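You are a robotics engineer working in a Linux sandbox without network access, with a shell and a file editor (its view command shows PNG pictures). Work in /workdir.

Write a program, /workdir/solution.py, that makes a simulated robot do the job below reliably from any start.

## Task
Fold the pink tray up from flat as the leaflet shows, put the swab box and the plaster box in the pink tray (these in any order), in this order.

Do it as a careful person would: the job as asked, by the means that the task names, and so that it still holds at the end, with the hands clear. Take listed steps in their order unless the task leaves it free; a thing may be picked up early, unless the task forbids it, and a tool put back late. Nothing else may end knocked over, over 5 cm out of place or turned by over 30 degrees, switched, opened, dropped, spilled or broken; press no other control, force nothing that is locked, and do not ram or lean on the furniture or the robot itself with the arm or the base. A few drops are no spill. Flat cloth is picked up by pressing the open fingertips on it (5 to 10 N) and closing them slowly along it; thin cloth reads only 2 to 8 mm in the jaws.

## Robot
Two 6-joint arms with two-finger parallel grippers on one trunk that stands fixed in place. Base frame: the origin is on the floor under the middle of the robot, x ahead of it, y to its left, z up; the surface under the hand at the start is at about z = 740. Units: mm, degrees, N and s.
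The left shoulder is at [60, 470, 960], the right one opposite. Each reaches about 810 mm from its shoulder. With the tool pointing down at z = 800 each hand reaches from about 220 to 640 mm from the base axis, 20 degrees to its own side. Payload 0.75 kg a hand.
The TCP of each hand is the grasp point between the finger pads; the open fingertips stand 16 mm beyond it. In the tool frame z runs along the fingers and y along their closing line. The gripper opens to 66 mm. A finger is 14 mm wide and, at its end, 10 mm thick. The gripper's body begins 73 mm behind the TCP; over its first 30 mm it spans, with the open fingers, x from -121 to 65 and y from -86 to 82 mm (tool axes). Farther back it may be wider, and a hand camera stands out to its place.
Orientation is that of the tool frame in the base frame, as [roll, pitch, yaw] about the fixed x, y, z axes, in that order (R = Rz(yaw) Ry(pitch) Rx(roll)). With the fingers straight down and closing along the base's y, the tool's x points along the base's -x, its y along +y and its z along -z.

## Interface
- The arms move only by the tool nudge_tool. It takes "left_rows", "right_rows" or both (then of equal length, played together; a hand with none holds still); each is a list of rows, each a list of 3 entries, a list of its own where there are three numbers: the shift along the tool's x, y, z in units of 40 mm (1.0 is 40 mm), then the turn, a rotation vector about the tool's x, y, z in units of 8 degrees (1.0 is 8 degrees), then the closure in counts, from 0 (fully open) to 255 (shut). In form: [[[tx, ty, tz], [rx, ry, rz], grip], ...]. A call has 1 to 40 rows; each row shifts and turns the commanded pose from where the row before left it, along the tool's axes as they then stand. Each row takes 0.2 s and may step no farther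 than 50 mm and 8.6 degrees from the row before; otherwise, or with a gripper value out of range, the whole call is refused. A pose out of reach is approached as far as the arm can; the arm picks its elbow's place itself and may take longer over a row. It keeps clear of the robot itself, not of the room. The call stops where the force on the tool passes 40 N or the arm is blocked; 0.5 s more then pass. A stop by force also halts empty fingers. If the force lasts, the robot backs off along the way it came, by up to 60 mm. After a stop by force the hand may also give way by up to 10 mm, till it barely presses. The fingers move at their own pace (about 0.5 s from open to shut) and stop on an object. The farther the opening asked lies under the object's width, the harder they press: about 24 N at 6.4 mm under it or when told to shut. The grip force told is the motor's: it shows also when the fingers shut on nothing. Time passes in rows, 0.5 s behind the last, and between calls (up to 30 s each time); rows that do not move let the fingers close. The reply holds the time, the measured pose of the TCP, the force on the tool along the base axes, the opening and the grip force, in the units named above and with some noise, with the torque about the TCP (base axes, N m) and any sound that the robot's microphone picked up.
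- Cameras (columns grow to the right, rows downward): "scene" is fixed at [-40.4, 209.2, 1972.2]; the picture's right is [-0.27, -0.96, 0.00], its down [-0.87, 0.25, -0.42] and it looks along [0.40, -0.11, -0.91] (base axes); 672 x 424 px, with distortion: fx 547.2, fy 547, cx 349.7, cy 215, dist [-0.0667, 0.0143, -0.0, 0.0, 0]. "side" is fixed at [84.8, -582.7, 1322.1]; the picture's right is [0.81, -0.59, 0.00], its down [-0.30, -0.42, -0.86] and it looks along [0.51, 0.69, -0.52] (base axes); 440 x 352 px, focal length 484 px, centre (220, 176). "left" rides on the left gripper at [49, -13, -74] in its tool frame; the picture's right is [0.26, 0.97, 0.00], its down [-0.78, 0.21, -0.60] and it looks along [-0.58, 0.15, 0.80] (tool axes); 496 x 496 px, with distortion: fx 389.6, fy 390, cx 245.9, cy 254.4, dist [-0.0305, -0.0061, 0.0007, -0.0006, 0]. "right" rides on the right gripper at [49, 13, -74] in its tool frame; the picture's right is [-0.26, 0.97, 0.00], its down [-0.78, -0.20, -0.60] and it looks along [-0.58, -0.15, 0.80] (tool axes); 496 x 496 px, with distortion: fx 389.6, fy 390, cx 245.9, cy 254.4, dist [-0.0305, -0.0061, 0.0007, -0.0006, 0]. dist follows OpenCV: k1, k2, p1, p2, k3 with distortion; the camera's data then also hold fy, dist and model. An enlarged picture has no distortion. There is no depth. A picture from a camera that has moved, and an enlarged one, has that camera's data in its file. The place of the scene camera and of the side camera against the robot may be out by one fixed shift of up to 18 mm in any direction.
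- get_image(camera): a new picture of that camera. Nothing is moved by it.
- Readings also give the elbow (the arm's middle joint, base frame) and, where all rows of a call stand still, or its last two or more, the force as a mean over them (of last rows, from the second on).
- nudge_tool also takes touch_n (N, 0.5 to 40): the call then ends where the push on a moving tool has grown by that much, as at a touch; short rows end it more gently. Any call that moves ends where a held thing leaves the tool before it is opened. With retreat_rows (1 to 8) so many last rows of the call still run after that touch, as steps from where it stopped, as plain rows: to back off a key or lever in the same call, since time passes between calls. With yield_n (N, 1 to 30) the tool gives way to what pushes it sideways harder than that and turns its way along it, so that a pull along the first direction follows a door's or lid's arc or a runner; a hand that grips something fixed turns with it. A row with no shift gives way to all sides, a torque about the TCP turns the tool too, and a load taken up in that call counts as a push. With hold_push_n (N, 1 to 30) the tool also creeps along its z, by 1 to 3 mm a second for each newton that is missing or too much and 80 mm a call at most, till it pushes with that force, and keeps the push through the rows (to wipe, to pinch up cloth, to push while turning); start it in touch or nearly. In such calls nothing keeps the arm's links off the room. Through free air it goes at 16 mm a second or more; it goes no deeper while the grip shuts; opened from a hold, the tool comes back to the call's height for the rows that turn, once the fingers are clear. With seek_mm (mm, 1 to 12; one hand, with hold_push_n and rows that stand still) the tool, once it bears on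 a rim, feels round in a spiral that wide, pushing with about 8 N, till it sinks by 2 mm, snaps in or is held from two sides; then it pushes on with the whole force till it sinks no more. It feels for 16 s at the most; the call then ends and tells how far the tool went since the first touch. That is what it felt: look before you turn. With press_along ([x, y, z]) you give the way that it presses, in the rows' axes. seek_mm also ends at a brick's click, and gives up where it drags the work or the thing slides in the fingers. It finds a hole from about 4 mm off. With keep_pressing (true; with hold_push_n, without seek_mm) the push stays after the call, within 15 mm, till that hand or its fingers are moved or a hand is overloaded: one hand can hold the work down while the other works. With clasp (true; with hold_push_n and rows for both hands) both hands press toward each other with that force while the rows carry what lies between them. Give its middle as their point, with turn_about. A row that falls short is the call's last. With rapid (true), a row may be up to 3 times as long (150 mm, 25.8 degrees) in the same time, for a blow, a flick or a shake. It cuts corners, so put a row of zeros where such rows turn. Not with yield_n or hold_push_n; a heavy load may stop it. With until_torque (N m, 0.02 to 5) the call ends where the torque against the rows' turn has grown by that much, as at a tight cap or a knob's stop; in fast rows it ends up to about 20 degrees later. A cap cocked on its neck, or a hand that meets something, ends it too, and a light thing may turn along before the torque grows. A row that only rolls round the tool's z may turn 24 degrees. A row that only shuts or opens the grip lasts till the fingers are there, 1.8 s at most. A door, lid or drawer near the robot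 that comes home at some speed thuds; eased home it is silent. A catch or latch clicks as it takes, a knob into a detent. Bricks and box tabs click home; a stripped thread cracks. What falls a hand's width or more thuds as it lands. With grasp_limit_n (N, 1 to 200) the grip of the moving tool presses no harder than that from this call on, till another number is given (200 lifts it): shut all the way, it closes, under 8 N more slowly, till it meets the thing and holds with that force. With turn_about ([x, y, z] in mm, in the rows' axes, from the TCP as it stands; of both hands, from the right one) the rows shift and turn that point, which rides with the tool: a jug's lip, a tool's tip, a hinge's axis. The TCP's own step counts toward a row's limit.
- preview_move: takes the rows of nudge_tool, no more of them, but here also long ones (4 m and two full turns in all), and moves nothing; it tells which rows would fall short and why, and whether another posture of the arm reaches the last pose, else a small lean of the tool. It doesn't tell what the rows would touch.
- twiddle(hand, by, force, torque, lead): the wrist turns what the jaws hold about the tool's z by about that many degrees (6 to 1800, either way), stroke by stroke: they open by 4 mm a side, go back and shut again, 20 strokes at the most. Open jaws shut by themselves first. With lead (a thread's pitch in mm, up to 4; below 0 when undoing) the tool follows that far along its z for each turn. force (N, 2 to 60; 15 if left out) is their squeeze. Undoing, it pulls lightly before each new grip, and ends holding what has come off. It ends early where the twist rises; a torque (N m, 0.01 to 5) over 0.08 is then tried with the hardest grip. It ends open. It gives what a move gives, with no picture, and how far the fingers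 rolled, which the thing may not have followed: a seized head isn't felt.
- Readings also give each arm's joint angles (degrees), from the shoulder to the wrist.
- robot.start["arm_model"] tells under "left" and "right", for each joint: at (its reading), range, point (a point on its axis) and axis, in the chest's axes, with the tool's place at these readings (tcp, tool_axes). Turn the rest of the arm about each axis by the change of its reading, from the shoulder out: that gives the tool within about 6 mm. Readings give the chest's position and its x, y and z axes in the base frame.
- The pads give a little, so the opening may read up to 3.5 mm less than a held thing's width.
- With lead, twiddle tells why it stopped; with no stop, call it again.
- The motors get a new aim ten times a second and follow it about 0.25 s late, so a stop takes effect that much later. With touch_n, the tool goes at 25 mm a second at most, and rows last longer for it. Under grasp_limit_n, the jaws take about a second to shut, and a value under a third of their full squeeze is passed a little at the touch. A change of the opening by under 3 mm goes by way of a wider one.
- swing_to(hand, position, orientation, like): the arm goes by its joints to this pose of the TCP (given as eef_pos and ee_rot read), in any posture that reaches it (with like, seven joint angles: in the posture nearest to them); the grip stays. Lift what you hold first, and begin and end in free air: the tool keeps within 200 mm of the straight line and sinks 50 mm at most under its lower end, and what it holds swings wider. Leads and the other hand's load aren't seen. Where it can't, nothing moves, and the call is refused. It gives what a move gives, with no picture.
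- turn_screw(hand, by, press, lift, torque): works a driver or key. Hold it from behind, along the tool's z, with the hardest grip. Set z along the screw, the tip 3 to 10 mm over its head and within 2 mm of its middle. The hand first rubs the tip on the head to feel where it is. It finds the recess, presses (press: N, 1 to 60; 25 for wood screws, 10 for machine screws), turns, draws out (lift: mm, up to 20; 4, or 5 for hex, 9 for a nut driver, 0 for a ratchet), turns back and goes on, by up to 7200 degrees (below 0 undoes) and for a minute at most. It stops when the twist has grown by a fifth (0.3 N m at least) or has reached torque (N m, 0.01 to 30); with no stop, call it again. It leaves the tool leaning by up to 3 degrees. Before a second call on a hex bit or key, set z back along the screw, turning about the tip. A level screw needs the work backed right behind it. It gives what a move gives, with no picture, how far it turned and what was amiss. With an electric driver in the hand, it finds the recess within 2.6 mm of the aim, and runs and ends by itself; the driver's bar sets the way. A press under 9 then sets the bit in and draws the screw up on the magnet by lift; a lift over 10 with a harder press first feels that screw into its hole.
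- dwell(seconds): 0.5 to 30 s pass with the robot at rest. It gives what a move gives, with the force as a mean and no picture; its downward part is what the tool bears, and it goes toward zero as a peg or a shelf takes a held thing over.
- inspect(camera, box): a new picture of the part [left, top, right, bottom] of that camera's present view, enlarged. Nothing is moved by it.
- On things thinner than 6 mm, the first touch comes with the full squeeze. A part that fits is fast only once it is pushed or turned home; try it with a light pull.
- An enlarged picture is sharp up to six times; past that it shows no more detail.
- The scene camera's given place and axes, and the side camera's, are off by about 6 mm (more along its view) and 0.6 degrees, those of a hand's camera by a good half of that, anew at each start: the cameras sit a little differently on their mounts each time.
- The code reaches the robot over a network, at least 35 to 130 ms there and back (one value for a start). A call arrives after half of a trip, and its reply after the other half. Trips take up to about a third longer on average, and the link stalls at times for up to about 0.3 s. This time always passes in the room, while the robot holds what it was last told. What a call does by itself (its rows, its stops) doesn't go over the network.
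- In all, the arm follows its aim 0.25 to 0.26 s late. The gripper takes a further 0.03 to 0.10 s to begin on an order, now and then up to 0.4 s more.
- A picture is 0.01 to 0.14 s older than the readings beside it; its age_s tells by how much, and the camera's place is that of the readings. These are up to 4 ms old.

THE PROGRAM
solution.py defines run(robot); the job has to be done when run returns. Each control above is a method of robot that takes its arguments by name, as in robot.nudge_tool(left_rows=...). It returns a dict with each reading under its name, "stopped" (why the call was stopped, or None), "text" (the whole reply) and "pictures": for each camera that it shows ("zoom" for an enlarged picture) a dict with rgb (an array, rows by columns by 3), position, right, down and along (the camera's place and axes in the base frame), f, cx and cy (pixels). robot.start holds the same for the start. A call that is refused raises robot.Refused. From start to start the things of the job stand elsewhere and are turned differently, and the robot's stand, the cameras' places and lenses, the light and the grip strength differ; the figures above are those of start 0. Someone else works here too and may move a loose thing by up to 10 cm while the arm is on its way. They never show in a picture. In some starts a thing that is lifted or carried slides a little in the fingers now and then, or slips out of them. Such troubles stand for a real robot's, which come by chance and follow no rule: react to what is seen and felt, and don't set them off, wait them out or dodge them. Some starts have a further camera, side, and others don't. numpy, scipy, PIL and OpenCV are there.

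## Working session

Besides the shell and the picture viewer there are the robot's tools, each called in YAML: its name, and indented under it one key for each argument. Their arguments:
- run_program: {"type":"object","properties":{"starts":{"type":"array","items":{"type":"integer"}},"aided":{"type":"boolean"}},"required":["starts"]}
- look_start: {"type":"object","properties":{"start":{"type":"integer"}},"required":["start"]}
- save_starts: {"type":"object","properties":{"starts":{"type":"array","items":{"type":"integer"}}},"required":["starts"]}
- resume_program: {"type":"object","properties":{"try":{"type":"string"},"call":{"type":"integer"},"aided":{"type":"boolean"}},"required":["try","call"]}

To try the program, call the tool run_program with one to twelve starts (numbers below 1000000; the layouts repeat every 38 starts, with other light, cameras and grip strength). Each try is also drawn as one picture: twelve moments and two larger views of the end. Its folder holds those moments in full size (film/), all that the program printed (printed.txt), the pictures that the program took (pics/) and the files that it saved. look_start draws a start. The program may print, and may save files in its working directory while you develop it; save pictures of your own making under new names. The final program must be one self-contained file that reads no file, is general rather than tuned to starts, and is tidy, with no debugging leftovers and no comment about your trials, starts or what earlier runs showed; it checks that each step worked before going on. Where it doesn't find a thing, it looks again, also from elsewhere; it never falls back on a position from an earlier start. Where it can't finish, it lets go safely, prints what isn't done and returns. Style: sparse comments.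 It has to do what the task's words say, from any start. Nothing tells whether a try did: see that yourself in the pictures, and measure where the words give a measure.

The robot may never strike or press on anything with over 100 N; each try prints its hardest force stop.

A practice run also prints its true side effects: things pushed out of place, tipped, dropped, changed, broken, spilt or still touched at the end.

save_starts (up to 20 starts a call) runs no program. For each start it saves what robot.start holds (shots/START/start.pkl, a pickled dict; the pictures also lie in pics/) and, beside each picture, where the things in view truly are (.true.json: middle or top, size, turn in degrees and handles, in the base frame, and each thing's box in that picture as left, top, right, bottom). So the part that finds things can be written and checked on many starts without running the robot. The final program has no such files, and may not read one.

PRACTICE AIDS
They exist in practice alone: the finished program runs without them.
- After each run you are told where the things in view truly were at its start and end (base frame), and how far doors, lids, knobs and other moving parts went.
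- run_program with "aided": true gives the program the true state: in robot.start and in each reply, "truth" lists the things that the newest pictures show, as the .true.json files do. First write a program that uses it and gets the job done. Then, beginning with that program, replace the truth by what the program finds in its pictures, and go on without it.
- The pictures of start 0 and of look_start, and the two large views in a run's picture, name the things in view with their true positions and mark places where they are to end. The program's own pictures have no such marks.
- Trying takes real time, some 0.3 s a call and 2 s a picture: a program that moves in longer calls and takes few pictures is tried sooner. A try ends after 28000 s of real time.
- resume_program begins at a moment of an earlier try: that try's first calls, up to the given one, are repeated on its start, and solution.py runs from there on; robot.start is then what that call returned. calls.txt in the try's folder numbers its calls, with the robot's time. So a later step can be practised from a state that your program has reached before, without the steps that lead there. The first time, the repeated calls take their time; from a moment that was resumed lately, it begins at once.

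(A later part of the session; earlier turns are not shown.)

run_program:
  starts: [0]
  aided: true

```text
start 0: the program ran to its end; ended at 1 s after 9 calls; force stops 0; side effects: none; picture: runs/003_start0/film.png
truly, at the start (base frame, mm): pink tray middle [391.0, 92.0, 741.0], turned -112.0 degrees; swab box middle [544.0, 10.0, 758.0], turned 144.0 degrees; pink tray inside top [394.0, 90.0, 742.0], turned -112.0 degrees; plaster box middle [542.0, -135.0, 758.0], turned -24.0 degrees; sale burst middle [479.0, 375.0, 812.0], turned -90.0 degrees; pink tray left inner wall middle [454.0, 245.0, 741.0], turned to 0.0 degrees (shut 90.0, open 0.0); pink tray left wall top middle [444.0, 221.0, 741.0], turned to 0.0 degrees (shut 90.0, open 0.0); pink tray left outer wall middle [434.0, 197.0, 741.0], turned to 0.0 degrees (shut 90.0, open 0.0); pink tray left front ear middle [358.0, 230.0, 741.0], turned to 0.0 degrees (shut 90.0, open 0.0); pink tray left back ear middle [511.0, 166.0, 741.0], turned to 0.0 degrees (shut 90.0, open 0.0); figure two tile middle [286.0, 403.0, 776.0], turned -90.0 degrees; pink tray front wall middle [312.0, 124.0, 741.0], turned to 0.0 degrees (shut 90.0, open 0.0); pink tray right inner wall middle [327.0, -62.0, 741.0], turned to 0.0 degrees (shut 90.0, open 0.0); pink tray back wall middle [469.0, 59.0, 741.0], turned to -0.0 degrees (shut 90.0, open 0.0); pink tray right wall top middle [337.0, -38.0, 741.0], turned to 0.0 degrees (shut 90.0, open 0.0); pink tray right outer wall middle [347.0, -14.0, 741.0], turned to 0.0 degrees (shut 90.0, open 0.0)
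truly, at the end (base frame, mm): pink tray middle [391.0, 92.0, 741.0], turned -112.0 degrees; swab box middle [544.0, 10.0, 758.0], turned 144.0 degrees; pink tray inside top [394.0, 90.0, 742.0], turned -112.0 degrees; plaster box middle [542.0, -135.0, 758.0], turned -24.0 degrees; sale burst middle [479.0, 375.0, 812.0], turned -90.0 degrees; pink tray left inner wall middle [454.0, 245.0, 741.0], turned to 0.0 degrees (shut 90.0, open 0.0); pink tray left wall top middle [444.0, 221.0, 741.0], turned to 0.0 degrees (shut 90.0, open 0.0); pink tray left outer wall middle [434.0, 197.0, 741.0], turned to 0.0 degrees (shut 90.0, open 0.0); pink tray left front ear middle [358.0, 230.0, 741.0], turned to 0.0 degrees (shut 90.0, open 0.0); pink tray left back ear middle [511.0, 166.0, 741.0], turned to 0.0 degrees (shut 90.0, open 0.0); figure two tile middle [286.0, 403.0, 776.0], turned -90.0 degrees; pink tray front wall middle [312.0, 124.0, 741.0], turned to 0.0 degrees (shut 90.0, open 0.0); pink tray right inner wall middle [327.0, -62.0, 741.0], turned to 0.0 degrees (shut 90.0, open 0.0); pink tray right wall top middle [337.0, -38.0, 741.0], turned to 0.0 degrees (shut 90.0, open 0.0); pink tray back wall middle [469.0, 59.0, 741.0], turned to -0.0 degrees (shut 90.0, open 0.0); pink tray right outer wall middle [347.0, -14.0, 741.0], turned to 0.0 degrees (shut 90.0, open 0.0)
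truly, parts that move: pink tray left inner wall turns from 90 (shut) to 0 (open) degrees: 0 at the start, 0 to 0 on the way, 0 at the end; pink tray left wall top turns from 90 (shut) to 0 (open) degrees: 0 at the start, 0 to 0 on the way, 0 at the end; pink tray left outer wall turns from 90 (shut) to 0 (open) degrees: 0 at the start, 0 to 0 on the way, 0 at the end; pink tray left front ear turns from 90 (shut) to 0 (open) degrees: 0 at the start, 0 to 0 on the way, 0 at the end; pink tray left back ear turns from 90 (shut) to 0 (open) degrees: 0 at the start, 0 to 0 on the way, 0 at the end; pink tray front wall turns from 90 (shut) to 0 (open) degrees: 0 at the start, 0 to 0 on the way, 0 at the end; pink tray right inner wall turns from 90 (shut) to 0 (open) degrees: 0 at the start, 0 to 0 on the way, 0 at the end; pink tray back wall turns from 90 (shut) to 0 (open) degrees: -0 at the start, -0 to -0 on the way, -0 at the end
_', '__static_attributes__', '__str__', '__subclasshook__', '__weakref__', '_answer', '_n', 'start']
None {'position': array([ -40.4,  209.2, 1972.2]), 'right': array([-0.2743, -0.9616,  0.    ]), 'down': array([-0.8742,  0.2494, -0.4167]), 'along': array([ 0.4008, -0.1143, -0.909 ]), 'f': 1383.3, 'cx': 303.1, 'cy': 485.5, 'age_s': 0.043, 'rgb': (422, 672, 3)}
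None {'position': array([ -40.4,  209.2, 1972.2]), 'right': array([-0.2743, -0.9616,  0.    ]), 'down': array([-0.8742,  0.2494, -0.4167]), 'along': array([ 0.4008, -0.1143, -0.909 ]), 'f': 4067.6, 'cx': 520.4, 'cy': 994.7, 'age_s': 0.046, 'rgb': (422, 672, 3)}
None {'position': array([ -40.4,  209.2, 1972.2]), 'right': array([-0.2743, -0.9616,  0.    ]), 'down': array([-0.8742,  0.2494, -0.4167]), 'along': array([ 0.4008, -0.1143, -0.909 ]), 'f': 3784.3, 'cx': -49.6, 'cy': 1150.7, 'age_s': 0.016, 'rgb': (422, 672, 3)}
None {'position': array([ -40.4,  209.2, 1972.2]), 'right': array([-0.2743, -0.9616,  0.    ]), 'down': array([-0.8742,  0.2494, -0.4167]), 'along': array([ 0.4008, -0.1143, -0.909 ]), 'f': 3189.2, 'cx': 378.1, 'cy': 576.5, 'age_s': 0.019, 'rgb': (422, 672, 3)}
None {'position': array([ -40.4,  209.2, 1972.2]), 'right': array([-0.2743, -0.9616,  0.    ]), 'down': array([-0.8742,  0.2494, -0.4167]), 'along': array([ 0.4008, -0.1143, -0.909 ]), 'f': 2000.2, 'cx': 353.2, 'cy': 36.7, 'age_s': 0.022, 'rgb': (422, 672, 3)}
None {'position': array([ -40.4,  209.2, 1972.2]), 'right': array([-0.2743, -0.9616,  0.    ]), 'down': array([-0.8742,  0.2494, -0.4167]), 'along': array([ 0.4008, -0.1143, -0.909 ]), 'f': 2422.0, 'cx': 561.1, 'cy': -0.1, 'age_s': 0.025, 'rgb': (422, 672, 3)}
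None {'position': array([ -40.4,  209.2, 1972.2]), 'right': array([-0.2743, -0.9616,  0.    ]), 'down': array([-0.8742,  0.2494, -0.4167]), 'along': array([ 0.4008, -0.1143, -0.909 ]), 'f': 1911.2, 'cx': -51.6, 'cy': 281.7, 'age_s': 0.028, 'rgb': (422, 672, 3)}
None {'position': array([  84.8, -582.7, 1322.1]), 'right': array([ 0.807 , -0.5906,  0.    ]), 'down': array([-0.305 , -0.4168, -0.8563]), 'along': array([ 0.5057,  0.691 , -0.5165]), 'f': 1063.8, 'cx': 374.0, 'cy': 13.2, 'age_s': 0.03, 'rgb': (352, 440, 3)}
None {'position': array([  84.8, -582.7, 1322.1]), 'right': array([ 0.807 , -0.5906,  0.    ]), 'down': array([-0.305 , -0.4168, -0.8563]), 'along': array([ 0.5057,  0.691 , -0.5165]), 'f': 851.1, 'cx': 52.8, 'cy': 169.0, 'age_s': 0.023, 'rgb': (352, 440, 3)}
1.76 times; it has an f, cx and cy of its own
```

```bash
cd /workdir; ls -R runs/003_start0; cat runs/003_start0/calls.txt; python3 -c "
from PIL import Image
import glob
fs=sorted(glob.glob('runs/003_start0/pics/*zoom*.png'))
print(fs)
im=Image.new('RGB',(672*3,424*3))
for i,f in enumerate(fs): im.paste(Image.open(f),((i%3)*672,(i//3)*424))
im.save('view/z.png')
"; head -c 1500 runs/003_start0/printed.txt
```

```text
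runs/003_start0:
calls.txt
film
film.png
pics
printed.txt
solution.py

runs/003_start0/film:
00_0s.png
01_0s.png
02_0s.png
03_0s.png
04_0s.png
05_0s.png
06_1s.png
07_1s.png
08_1s.png
09_1s.png
10_1s.png
11_1s.png

runs/003_start0/pics:
000_left.json
000_left.png
000_right.json
000_right.png
000_scene.json
000_scene.png
000_side.json
000_side.png
001_zoom.json
001_zoom.png
002_zoom.json
002_zoom.png
003_zoom.json
003_zoom.png
004_zoom.json
004_zoom.png
005_zoom.json
005_zoom.png
006_zoom.json
006_zoom.png
007_zoom.json
007_zoom.png
008_zoom.json
008_zoom.png
009_zoom.json
009_zoom.png
1 0.1 s inspect
2 0.1 s inspect
3 0.2 s inspect
4 0.3 s inspect
5 0.4 s inspect
6 0.4 s inspect
7 0.5 s inspect
8 0.6 s inspect
9 0.6 s inspect
['runs/003_start0/pics/001_zoom.png', 'runs/003_start0/pics/002_zoom.png', 'runs/003_start0/pics/003_zoom.png', 'runs/003_start0/pics/004_zoom.png', 'runs/003_start0/pics/005_zoom.png', 'runs/003_start0/pics/006_zoom.png', 'runs/003_start0/pics/007_zoom.png', 'runs/003_start0/pics/008_zoom.png', 'runs/003_start0/pics/009_zoom.png']
dict_keys(['stopped', 'text', 'time', 'left_eef_pos', 'left_ee_rot', 'left_contact_force', 'left_ft_torque', 'left_width', 'left_grasp_force', 'left_joint angles', 'left_elbow', 'right_eef_pos', 'right_ee_rot', 'right_contact_force', 'right_ft_torque', 'right_width', 'right_grasp_force', 'right_joint angles', 'right_elbow', 'chest position', 'chest axes', 'truth', 'pictures', 'arm_model'])
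[{'name': 'pink tray', 'centre': [391.0, 92.0, 741.0], 'size': [181.0, 122.0, 2.0], 'yaw': -112.0, 'tilt': 0, 'foot_top_z': [740.0, 742.0]}, {'name': 'swab box', 'centre': [544.0, 10.0, 758.0], 'size': [54.0, 86.0, 36.0], 'yaw': 144.0, 'tilt': 0, 'foot_top_z': [740.0, 776.0]}, {'name': 'pink tray inside', 'top': [394.0, 90.0, 742.0], 'size': [142.0, 96.0], 'yaw': -112.0}, {'name': 'plaster box', 'centre': [542.0, -135.0, 758.0], 'size': [54.0, 86.0, 36.0], 'yaw': -24.0, 'tilt': 0, 'foot_top_z': [740.0, 776.0]}, {'name': 'sale burst', 'centre': [479.0, 375.0, 812.0], 'size': [112.0, 4.0, 129.0], 'yaw': -90.0, 'tilt': 2, 'foot_top_z': [748.0, 877.0]}, {'name': 'pink tray left inner wall', 'centre': [454.0, 245.0, 741.0], 'handles': [[460.0, 259.0, 741.0]], 'moves': 'turns', 'axis': [0.92, -0.38, 0.0], 'pivot': [445.0, 223.0, 741.0], 'now': 0.0, 'shut_open': [90.0, 0.0]}, {'name': 'pink tray left wall top', 'centre': [444.0, 221.0, 741.0], 'moves': 'turns', 'axis': [0.92, -0.38, 0.0], 'pivot': [443.0, 219.0, 741.0], 'now': 0.0, 'shut_open': [90.0, 0.0]}, {'name': 'pink tray left outer wall', '
```

View /workdir/view/z.png

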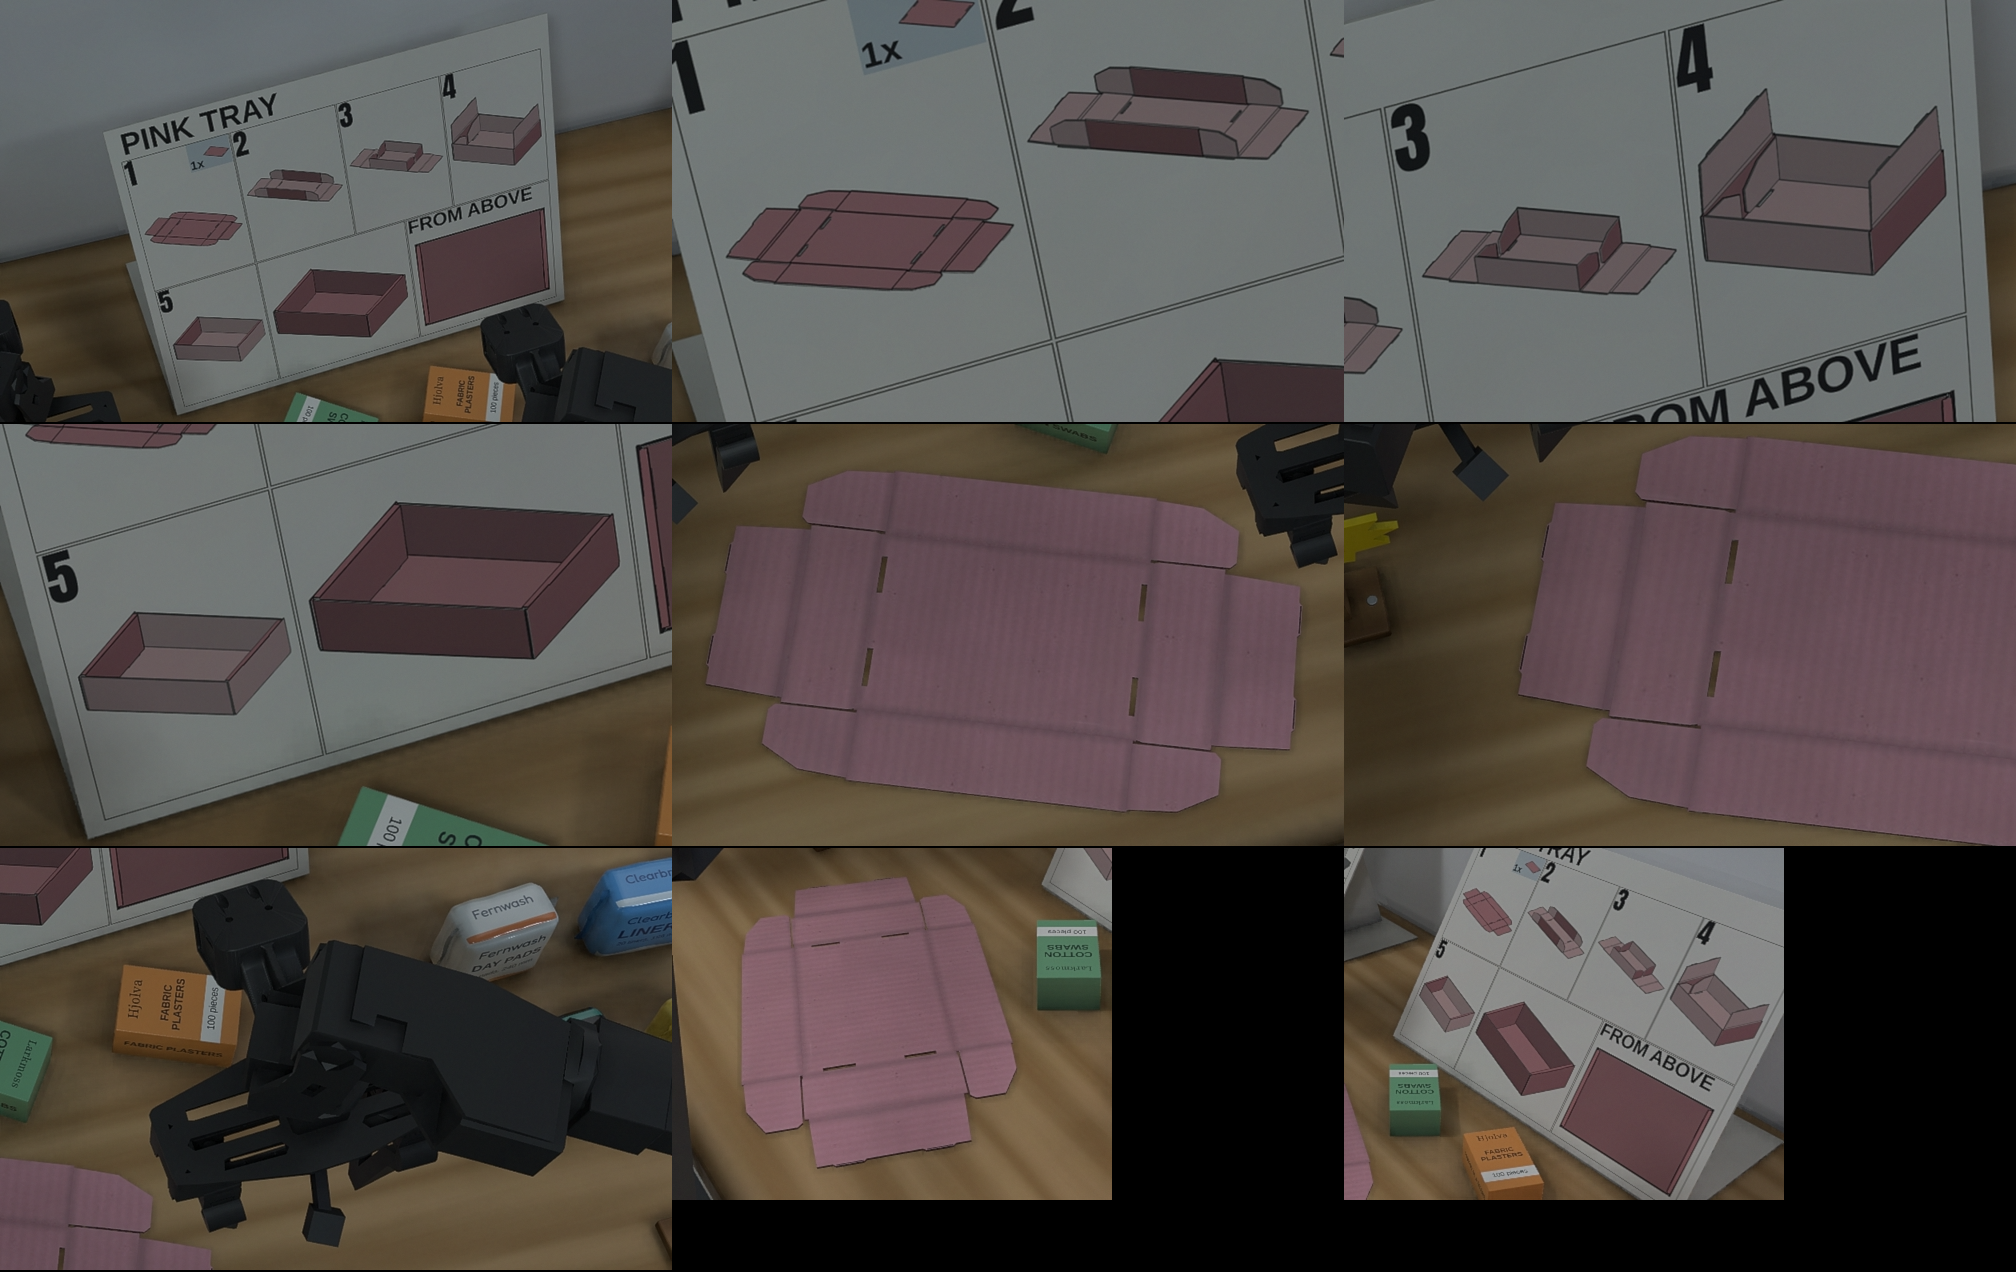

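```bash
cd /workdir; cat > lib0.py <<'E'
import numpy as np, time
from scipy.spatial.transform import Rotation as Rot
np.set_printoptions(precision=1, suppress=True, linewidth=160)
def rpy(a): return Rot.from_euler('xyz', a, degrees=True).as_matrix()
def rot(axis,deg):
    a=np.array(axis,float); return Rot.from_rotvec(a/np.linalg.norm(a)*np.radians(deg)).as_matrix()
DOWN=np.diag([-1.,1,-1])
class Bot:
    def __init__(s,robot):
        s.r=robot; s.last=robot.start
        s.cmd={h:s.pose(h) for h in('left','right')}
        s.grip={h:int(round(np.clip(255*(1-s.last[h+'_width']/66),0,255))) for h in('left','right')}
    def pose(s,h): return np.array(s.last[h+'_eef_pos'],float),rpy(s.last[h+'_ee_rot'])
    def rows(s,h,way):
        p,R=s.cmd[h]; out=[]
        for q,Q,g in way:
            out.append([list(map(float,R.T@(q-p)/40)),list(map(float,np.degrees(Rot.from_matrix(R.T@Q).as_rotvec())/8)),int(g)])
            p,R=q,Q
        return out
    def line(s,h,p=None,R=None,g=None,step=25,turn=6,n=None,frm=None):
        p0,R0=frm or s.cmd[h]
        p=p0 if p is None else np.array(p,float); R=R0 if R is None else R; g=s.grip[h] if g is None else g
        rv=Rot.from_matrix(R0.T@R).as_rotvec()
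        n=n or max(1,int(np.ceil(max(np.linalg.norm(p-p0)/step,np.degrees(np.linalg.norm(rv))/turn))))
        return [(p0+(p-p0)*k/n,R0@Rot.from_rotvec(rv*k/n).as_matrix(),g) for k in range(1,n+1)]
    def play(s,left=None,right=None,**kw):
        w={h:list(x) for h,x in(('left',left),('right',right)) if x}
        n=max(map(len,w.values()))
        for h in w: w[h]+=[w[h][-1]]*(n-len(w[h]))
        for i in range(0,n,40):
            s.last=s.r.nudge_tool(**{h+'_rows':s.rows(h,x[i:i+40]) for h,x in w.items()},**kw)
            for h,x in w.items():
                e=x[i:i+40][-1]; s.cmd[h]=(e[0],e[1]); s.grip[h]=e[2]
            if s.last['stopped']:
                print('STOP',s.last['stopped']); break
        return s.last
    def go(s,h,p=None,R=None,g=None,step=25,turn=6,n=None,**kw):
        return s.play(**{h:s.line(h,p,R,g,step,turn,n)},**kw)
    def show(s,h,tag=''):
        p,R=s.pose(h); c,C=s.cmd[h]
        print(tag,h,'t',s.last['time'],'p',p,'err',p-c,'rerr',np.degrees(Rot.from_matrix(R@C.T).as_rotvec()),'F',s.last[h+'_contact_force'],'w',s.last[h+'_width'],'q',s.last[h+'_joint angles'])
    def zoom(s,cam,P,half):
        c=s.r.start['pictures'][cam]
        d=np.array(P)-c['position']; z=d@c['along']
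        x=c['cx']+c['f']*(d@c['right'])/z; y=c['cy']+c['f']*(d@c['down'])/z
        h=half*c['f']/z; H,W=c['rgb'].shape[:2]
        return s.r.inspect(camera=cam,box=[int(max(0,x-h*W/H)),int(max(0,y-h)),int(min(W,x+h*W/H)),int(min(H,y+h))])
E
cat > solution.py <<'E'
import sys; sys.path.insert(0,'/workdir')
from lib0 import *
import os
def run(robot):
    print(os.getcwd(), __file__)
    b=Bot(robot)
    t=time.time()
    r=b.go('right',[330,-120,900],DOWN); print(r['text']); print(r.keys(), r['pictures'].keys(), time.time()-t)
    b.show('right')
    for i in range(3):
        b.go('right'); b.show('right')
    print(robot.preview_move(right_rows=[[[0,0,1],[0,0,0],0]])['text'])
    print(robot.preview_move(right_rows=[[[-20,0,1],[0,0,0],0]])['text'])
    b.zoom('side',b.pose('right')[0]+[0,0,60],130)
    b.zoom('side',b.pose('right')[0],45)
    b.go('right',R=rot([0,0,1],54)@DOWN); b.show('right')
    b.zoom('side',b.pose('right')[0]+[0,0,60],130)
    b.zoom('side',b.pose('right')[0],45)
    b.go('right',R=rot([0,0,1],-36)@DOWN); b.show('right')
    b.zoom('side',b.pose('right')[0]+[0,0,60],130)
    b.zoom('side',b.pose('right')[0],45)
    b.go('right',R=rot([0,0,1],54)@DOWN,g=255); b.show('right')
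    b.zoom('side',b.pose('right')[0]+[0,0,60],130)
    b.zoom('side',b.pose('right')[0],45)
    robot.get_image(camera='right')
    print(time.time()-t)
E
cat > tools/mont.py <<'E'
import sys,glob
from PIL import Image,ImageDraw
# mont.py out cols scale files...
out,cols,sc=sys.argv[1],int(sys.argv[2]),float(sys.argv[3])
fs=sys.argv[4:]
ims=[Image.open(f).convert('RGB') for f in fs]
ims=[i.resize((int(i.width*sc),int(i.height*sc)),Image.LANCZOS) for i in ims]
W=max(i.width for i in ims);H=max(i.height for i in ims)
M=Image.new('RGB',(W*cols,H*((len(ims)+cols-1)//cols)))
for k,(f,i) in enumerate(zip(fs,ims)):
    ImageDraw.Draw(i).text((3,3),f.split('/')[-1],fill=(255,255,0))
    M.paste(i,((k%cols)*W,(k//cols)*H))
M.save(out)
E
```

```text
(no output)
```

run_program:
  starts: [0]

```text
start 0: the program ran to its end; ended at 14 s after 18 calls; force stops 0; side effects: none; picture: runs/004_start0/film.png
truly, at the start (base frame, mm): pink tray middle [391.0, 92.0, 741.0], turned -112.0 degrees; swab box middle [544.0, 10.0, 758.0], turned 144.0 degrees; pink tray inside top [394.0, 90.0, 742.0], turned -112.0 degrees; plaster box middle [542.0, -135.0, 758.0], turned -24.0 degrees; sale burst middle [479.0, 375.0, 812.0], turned -90.0 degrees; pink tray left inner wall middle [454.0, 245.0, 741.0], turned to 0.0 degrees (shut 90.0, open 0.0); pink tray left wall top middle [444.0, 221.0, 741.0], turned to 0.0 degrees (shut 90.0, open 0.0); pink tray left outer wall middle [434.0, 197.0, 741.0], turned to 0.0 degrees (shut 90.0, open 0.0); pink tray left front ear middle [358.0, 230.0, 741.0], turned to 0.0 degrees (shut 90.0, open 0.0); pink tray left back ear middle [511.0, 166.0, 741.0], turned to 0.0 degrees (shut 90.0, open 0.0); figure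 two tile middle [286.0, 403.0, 776.0], turned -90.0 degrees; pink tray front wall middle [312.0, 124.0, 741.0], turned to 0.0 degrees (shut 90.0, open 0.0); pink tray right inner wall middle [327.0, -62.0, 741.0], turned to 0.0 degrees (shut 90.0, open 0.0); pink tray back wall middle [469.0, 59.0, 741.0], turned to -0.0 degrees (shut 90.0, open 0.0); pink tray right wall top middle [337.0, -38.0, 741.0], turned to 0.0 degrees (shut 90.0, open 0.0); pink tray right outer wall middle [347.0, -14.0, 741.0], turned to 0.0 degrees (shut 90.0, open 0.0)
truly, at the end (base frame, mm): pink tray middle [391.0, 92.0, 741.0], turned -112.0 degrees; swab box middle [544.0, 10.0, 758.0], turned 144.0 degrees; pink tray inside top [394.0, 90.0, 742.0], turned -112.0 degrees; plaster box middle [542.0, -135.0, 758.0], turned -24.0 degrees; pink tray right inner wall middle [327.0, -62.0, 741.0], turned to 0.0 degrees (shut 90.0, open 0.0); sale burst middle [479.0, 375.0, 812.0], turned -90.0 degrees; pink tray right wall top middle [337.0, -38.0, 741.0], turned to 0.0 degrees (shut 90.0, open 0.0); pink tray right outer wall middle [347.0, -14.0, 741.0], turned to 0.0 degrees (shut 90.0, open 0.0); pink tray right back ear middle [423.0, -46.0, 741.0], turned to 0.0 degrees (shut 90.0, open 0.0); pink tray right front ear middle [270.0, 17.0, 741.0], turned to 0.0 degrees (shut 90.0, open 0.0); pink tray left inner wall middle [454.0, 245.0, 741.0], turned to 0.0 degrees (shut 90.0, open 0.0); pink tray left wall top middle [444.0, 221.0, 741.0], turned to 0.0 degrees (shut 90.0, open 0.0); pink tray left outer wall middle [434.0, 197.0, 741.0], turned to 0.0 degrees (shut 90.0, open 0.0); pink tray left front ear middle [358.0, 230.0, 741.0], turned to 0.0 degrees (shut 90.0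, open 0.0); pink tray left back ear middle [511.0, 166.0, 741.0], turned to 0.0 degrees (shut 90.0, open 0.0); pink tray back wall middle [469.0, 59.0, 741.0], turned to -0.0 degrees (shut 90.0, open 0.0)
truly, parts that move: pink tray left inner wall turns from 90 (shut) to 0 (open) degrees: 0 at the start, 0 to 0 on the way, 0 at the end; pink tray left wall top turns from 90 (shut) to 0 (open) degrees: 0 at the start, 0 to 0 on the way, 0 at the end; pink tray left outer wall turns from 90 (shut) to 0 (open) degrees: 0 at the start, 0 to 0 on the way, 0 at the end; pink tray left front ear turns from 90 (shut) to 0 (open) degrees: 0 at the start, 0 to 0 on the way, 0 at the end; pink tray left back ear turns from 90 (shut) to 0 (open) degrees: 0 at the start, 0 to 0 on the way, 0 at the end; pink tray front wall turns from 90 (shut) to 0 (open) degrees: 0 at the start, 0 to 0 on the way, 0 at the end; pink tray right inner wall turns from 90 (shut) to 0 (open) degrees: 0 at the start, 0 to 0 on the way, 0 at the end; pink tray back wall turns from 90 (shut) to 0 (open) degrees: -0 at the start, -0 to -0 on the way, -0 at the end
/workdir/runs/004_start0 solution.py
time: 2.0
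left_eef_pos: [440.4, 274.5, 983.2]
left_ee_rot: [179.9, -0.7, 180.0]
left_contact_force: [-0.3, 0.1, 0.1]
left_ft_torque: [-0.02, -0.07, 0.04]
left_width: 66.3
left_grasp_force: 0.1
left_joint angles: [27.1, 14.9, 0.0, 85.1, 0.2, 80.8, 27.1]
left_elbow: [178.3, 409.7, 1237.3]
right_eef_pos: [330.3, -118.5, 909.0]
right_ee_rot: [179.3, 0.4, 179.8]
right_contact_force: [1.7, 1.0, 2.2]
right_ft_torque: [-0.07, 0.02, 0.02]
right_width: 66.2
right_grasp_force: 0.1
right_joint angles: [52.4, 20.8, 0.0, 90.9, 0.2, 67.6, 52.4]
right_elbow: [156.8, -344.0, 1220.2]
right joints allow a turn about the tool's z of: [120.0, -220.0]
chest position: [0.1, -0.0, 960.0]
chest axes: [[1.0, 0.0, 0.0], [0.0, 1.0, 0.0], [0.0, 0.0, 1.0]]
dict_keys(['stopped', 'text', 'time', 'left_eef_pos', 'left_ee_rot', 'left_contact_force', 'left_ft_torque', 'left_width', 'left_grasp_force', 'left_joint angles', 'left_elbow', 'right_eef_pos', 'right_ee_rot', 'right_contact_force', 'right_ft_torque', 'right_width', 'right_grasp_force', 'right_joint angles', 'right_elbow', "right joints allow a turn about the tool's z of", 'chest position', 'chest axes', 'pictures']) dict_keys([]) 1.2211086750030518
 right t 2.0 p [ 330.3 -118.5  909. ] err [0.3 1.5 9. ] rerr [ 0.7 -0.4 -0.2] F [1.7, 1.0, 2.2] w 66.2 q [52.4, 20.8, 0.0, 90.9, 0.2, 67.6, 52.4]
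 right t 2.8 p [ 330.2 -119.   907.6] err [0.2 1.  7.6] rerr [ 0.8 -0.4 -0.1] F [0.7, 1.5, 1.5] w 66.2 q [52.3, 20.8, 0.0, 91.2, 0.2, 67.3, 52.3]
 right t 3.5 p [ 330.2 -119.1  907.3] err [0.2 0.9 7.3] rerr [ 0.7 -0.4 -0.1] F [0.9, 1.1, 1.5] w 66.2 q [52.3, 20.8, 0.0, 91.2, 0.2, 67.2, 52.3]
 right t 4.3 p [ 330.1 -119.3  907.1] err [0.1 0.7 7.1] rerr [ 0.7 -0.3 -0.1] F [-0.4, 0.3, 0.7] w 66.2 q [52.3, 20.8, 0.0, 91.2, 0.2, 67.2, 52.3]
every row is in reach
right hand would fall short: row 1 (row 1: the arm is stretched; short by 594.0 mm and 0.0 degrees; no clear posture reaches the last pose from here)
 right t 6.9 p [ 330.3 -119.1  905.3] err [0.3 0.9 5.3] rerr [ 0.7 -0.4 -0.4] F [-0.8, -1.5, 0.0] w 66.2 q [52.3, 20.9, 0.0, 91.3, 0.1, 67.0, -1.4]
 right t 10.6 p [ 330.4 -119.1  904.5] err [0.4 0.9 4.5] rerr [ 0.5 -0.3  0.7] F [-1.0, -2.3, -0.3] w 66.2 q [52.3, 21.1, 0.0, 91.3, 0.2, 67.0, 87.5]
 right t 14.3 p [ 329.3 -118.6  904.4] err [-0.7  1.4  4.4] rerr [ 0.7 -0.1 -0.1] F [0.4, 0.6, 1.2] w 0.0 q [52.4, 21.1, 0.0, 91.3, 0.3, 67.1, -1.7]
13.537016868591309
```

```bash
cd /workdir; python3 tools/mont.py view/z.png 4 1.1 runs/004_start0/pics/*zoom.png runs/004_start0/pics/*[1-9]_right.png; ls runs/004_start0/pics
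```

```text
000_left.json
000_left.png
000_right.json
000_right.png
000_scene.json
000_scene.png
000_side.json
000_side.png
007_zoom.json
007_zoom.png
008_zoom.json
008_zoom.png
011_zoom.json
011_zoom.png
012_zoom.json
012_zoom.png
014_zoom.json
014_zoom.png
015_zoom.json
015_zoom.png
018_zoom.json
018_zoom.png
019_zoom.json
019_zoom.png
020_right.json
020_right.pngTraceback (most recent call last):
  File "/workdir/tools/mont.py", line 6, in <module>
    ims=[Image.open(f).convert('RGB') for f in fs]
         ~~~~~~~~~~^^^
    fp = builtins.open(filename, "rb")
FileNotFoundError: [Errno 2] No such file or directory: 'runs/004_start0/pics/*[1-9]_right.png'
```

View /workdir/view/z.png

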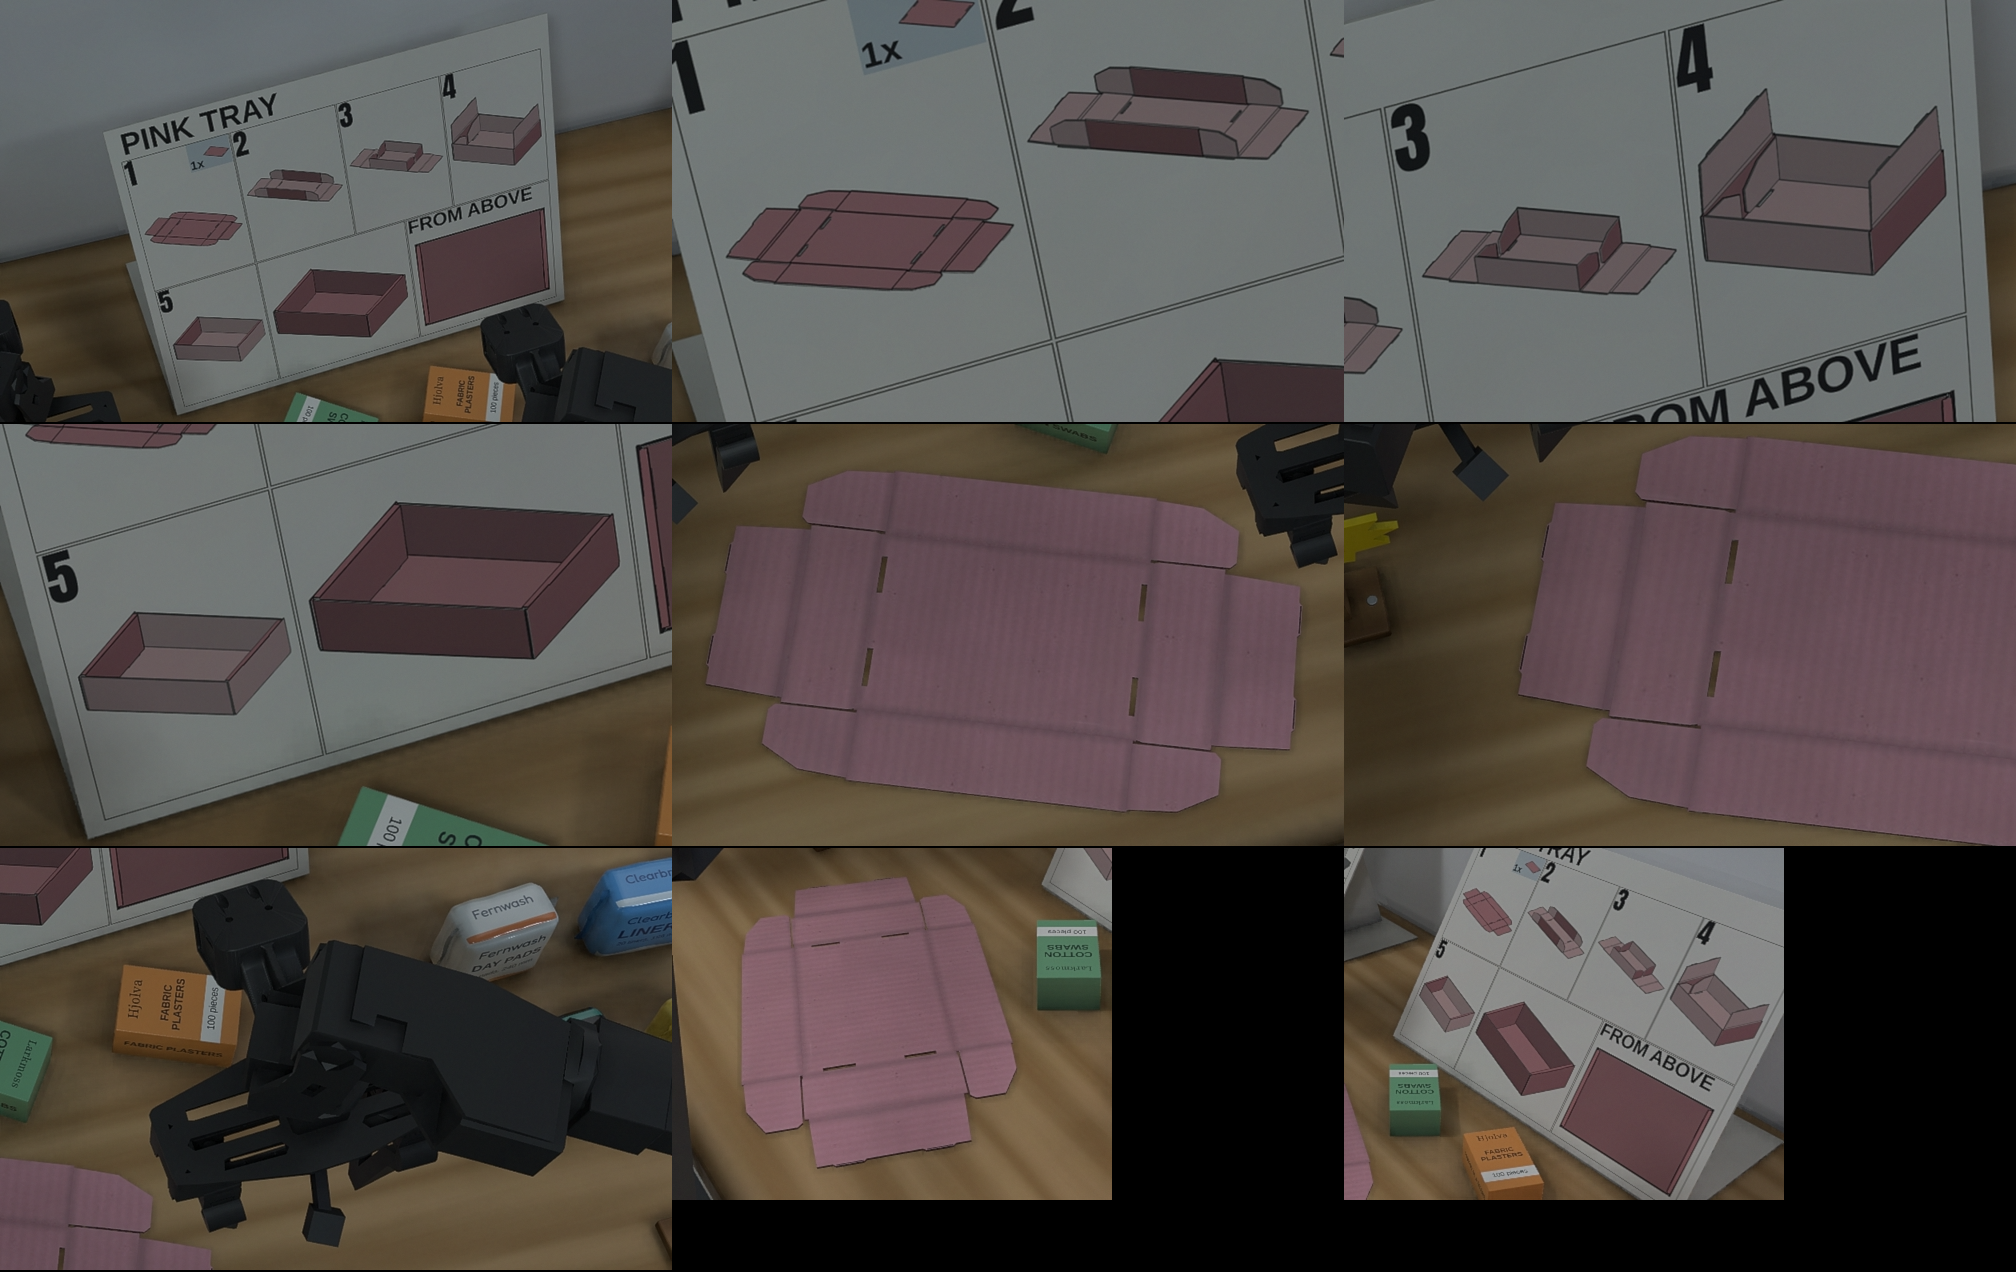

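```bash
cd /workdir; python3 tools/mont.py view/z.png 4 1.0 runs/004_start0/pics/*zoom.png
```

```text
(no output)
```

View /workdir/view/z.png

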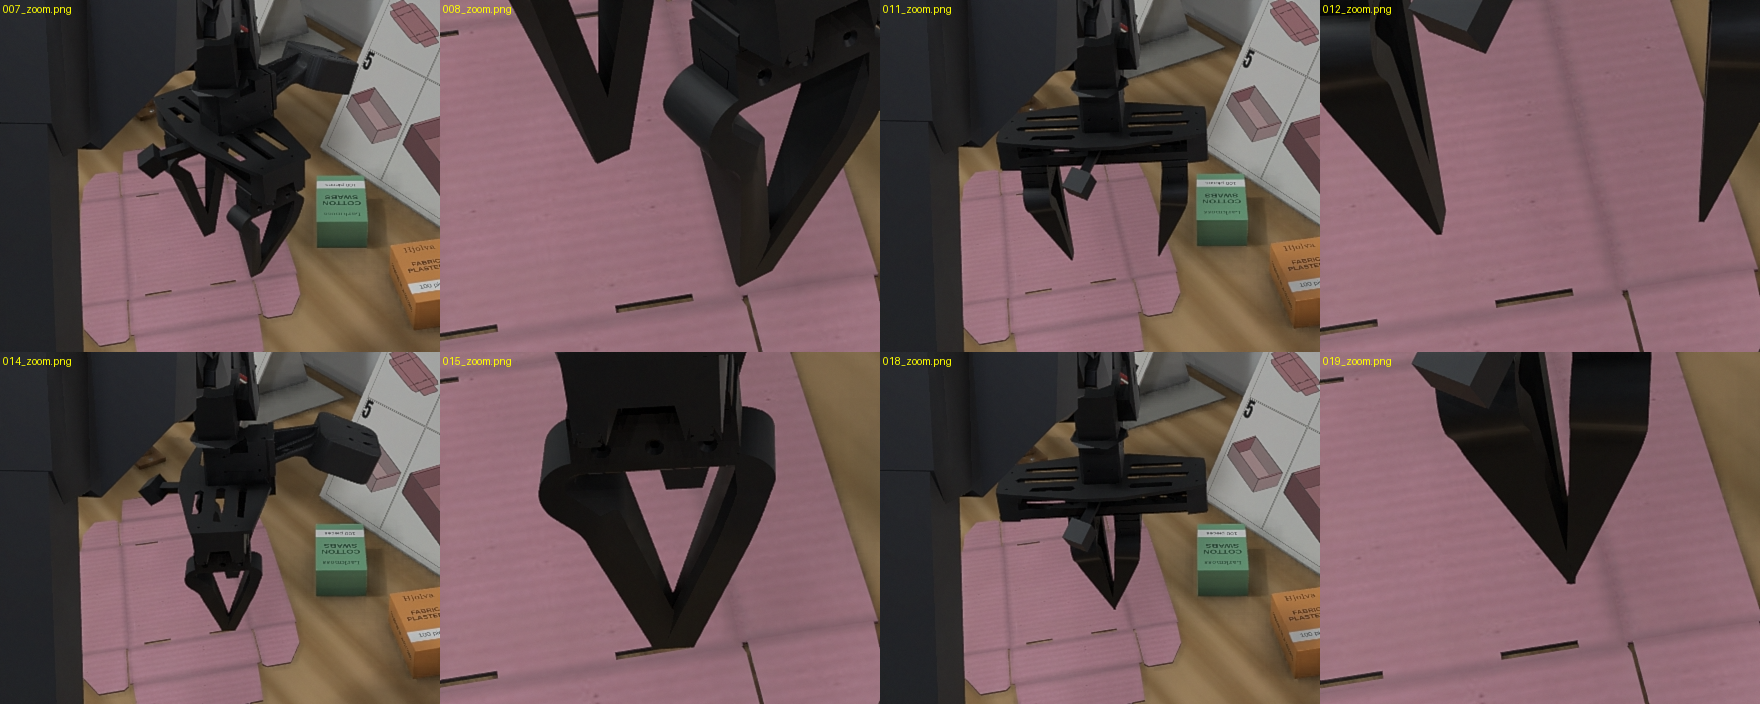

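View /workdir/runs/004_start0/pics/020_right.png

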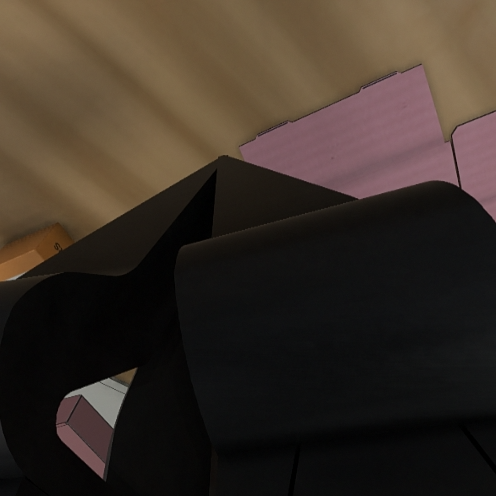

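```bash
cd /workdir; cat > tools/cam.py <<'E'
import numpy as np, json, cv2, pickle, glob
from PIL import Image
np.set_printoptions(precision=1, suppress=True, linewidth=160)
def load(path):
    c=json.load(open(path[:-4]+'.json')); c={k:(np.array(v,float) if isinstance(v,list) else v) for k,v in c.items()}
    c['rgb']=np.array(Image.open(path).convert('RGB')); return c
def proj(c,P):
    d=np.asarray(P,float)-c['position']; z=d@c['along']; x=d@c['right']/z; y=d@c['down']/z
    if 'dist' in c:
        k1,k2,p1,p2,k3=c['dist']; r=x*x+y*y; g=1+k1*r+k2*r*r+k3*r**3
        x,y=x*g+2*p1*x*y+p2*(r+2*x*x), y*g+p1*(r+2*y*y)+2*p2*x*y
    return np.stack([c['cx']+c['f']*x,c['cy']+c.get('fy',c['f'])*y],-1)
def ortho(c,x0,x1,y0,y1,z,res):
    X,Y=np.meshgrid(np.arange(x1,x0,-res),np.arange(y1,y0,-res),indexing='ij')
    uv=proj(c,np.stack([X,Y,np.full_like(X,z,dtype=float)],-1)).astype(np.float32)
    return cv2.remap(c['rgb'],uv[...,0],uv[...,1],cv2.INTER_CUBIC)
E
python3 - <<'E'
import sys; sys.path.insert(0,'tools')
from cam import *
c=load('runs/003_start0/pics/005_zoom.png')
res=0.25
U,V=np.meshgrid(np.arange(-210,210,res),np.arange(130,-130,-res))
a=np.radians(-112.4); u=np.array([np.cos(a),np.sin(a),0]); v=np.array([-np.sin(a),np.cos(a),0])
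P=np.array([391,92,742.])+U[...,None]*u+V[...,None]*v
uv=proj(c,P).astype(np.float32)
im=cv2.remap(c['rgb'],uv[...,0],uv[...,1],cv2.INTER_CUBIC)
im=np.clip(im*1.7,0,255).astype(np.uint8)
Image.fromarray(im).save('view/a.png')
ims=[]
for s in (35,26,5,22):
    c=load(f'shots/{s}/pics/000_scene.png'); o=ortho(c,0,900,-700,700,740,2.).copy()
    for x in range(0,900,100): cv2.line(o,(0,(900-x)//2),(12,(900-x)//2),(255,255,0)); cv2.putText(o,str(x),(14,(900-x)//2),0,.35,(255,255,0))
    for y in range(-600,700,200): cv2.putText(o,str(y),((700-y)//2,445),0,.35,(255,255,0))
    ims.append(o)
Image.fromarray(np.vstack([np.hstack(ims[:2]),np.hstack(ims[2:])])).save('view/b.png')
E
```

```text
(no output)
```

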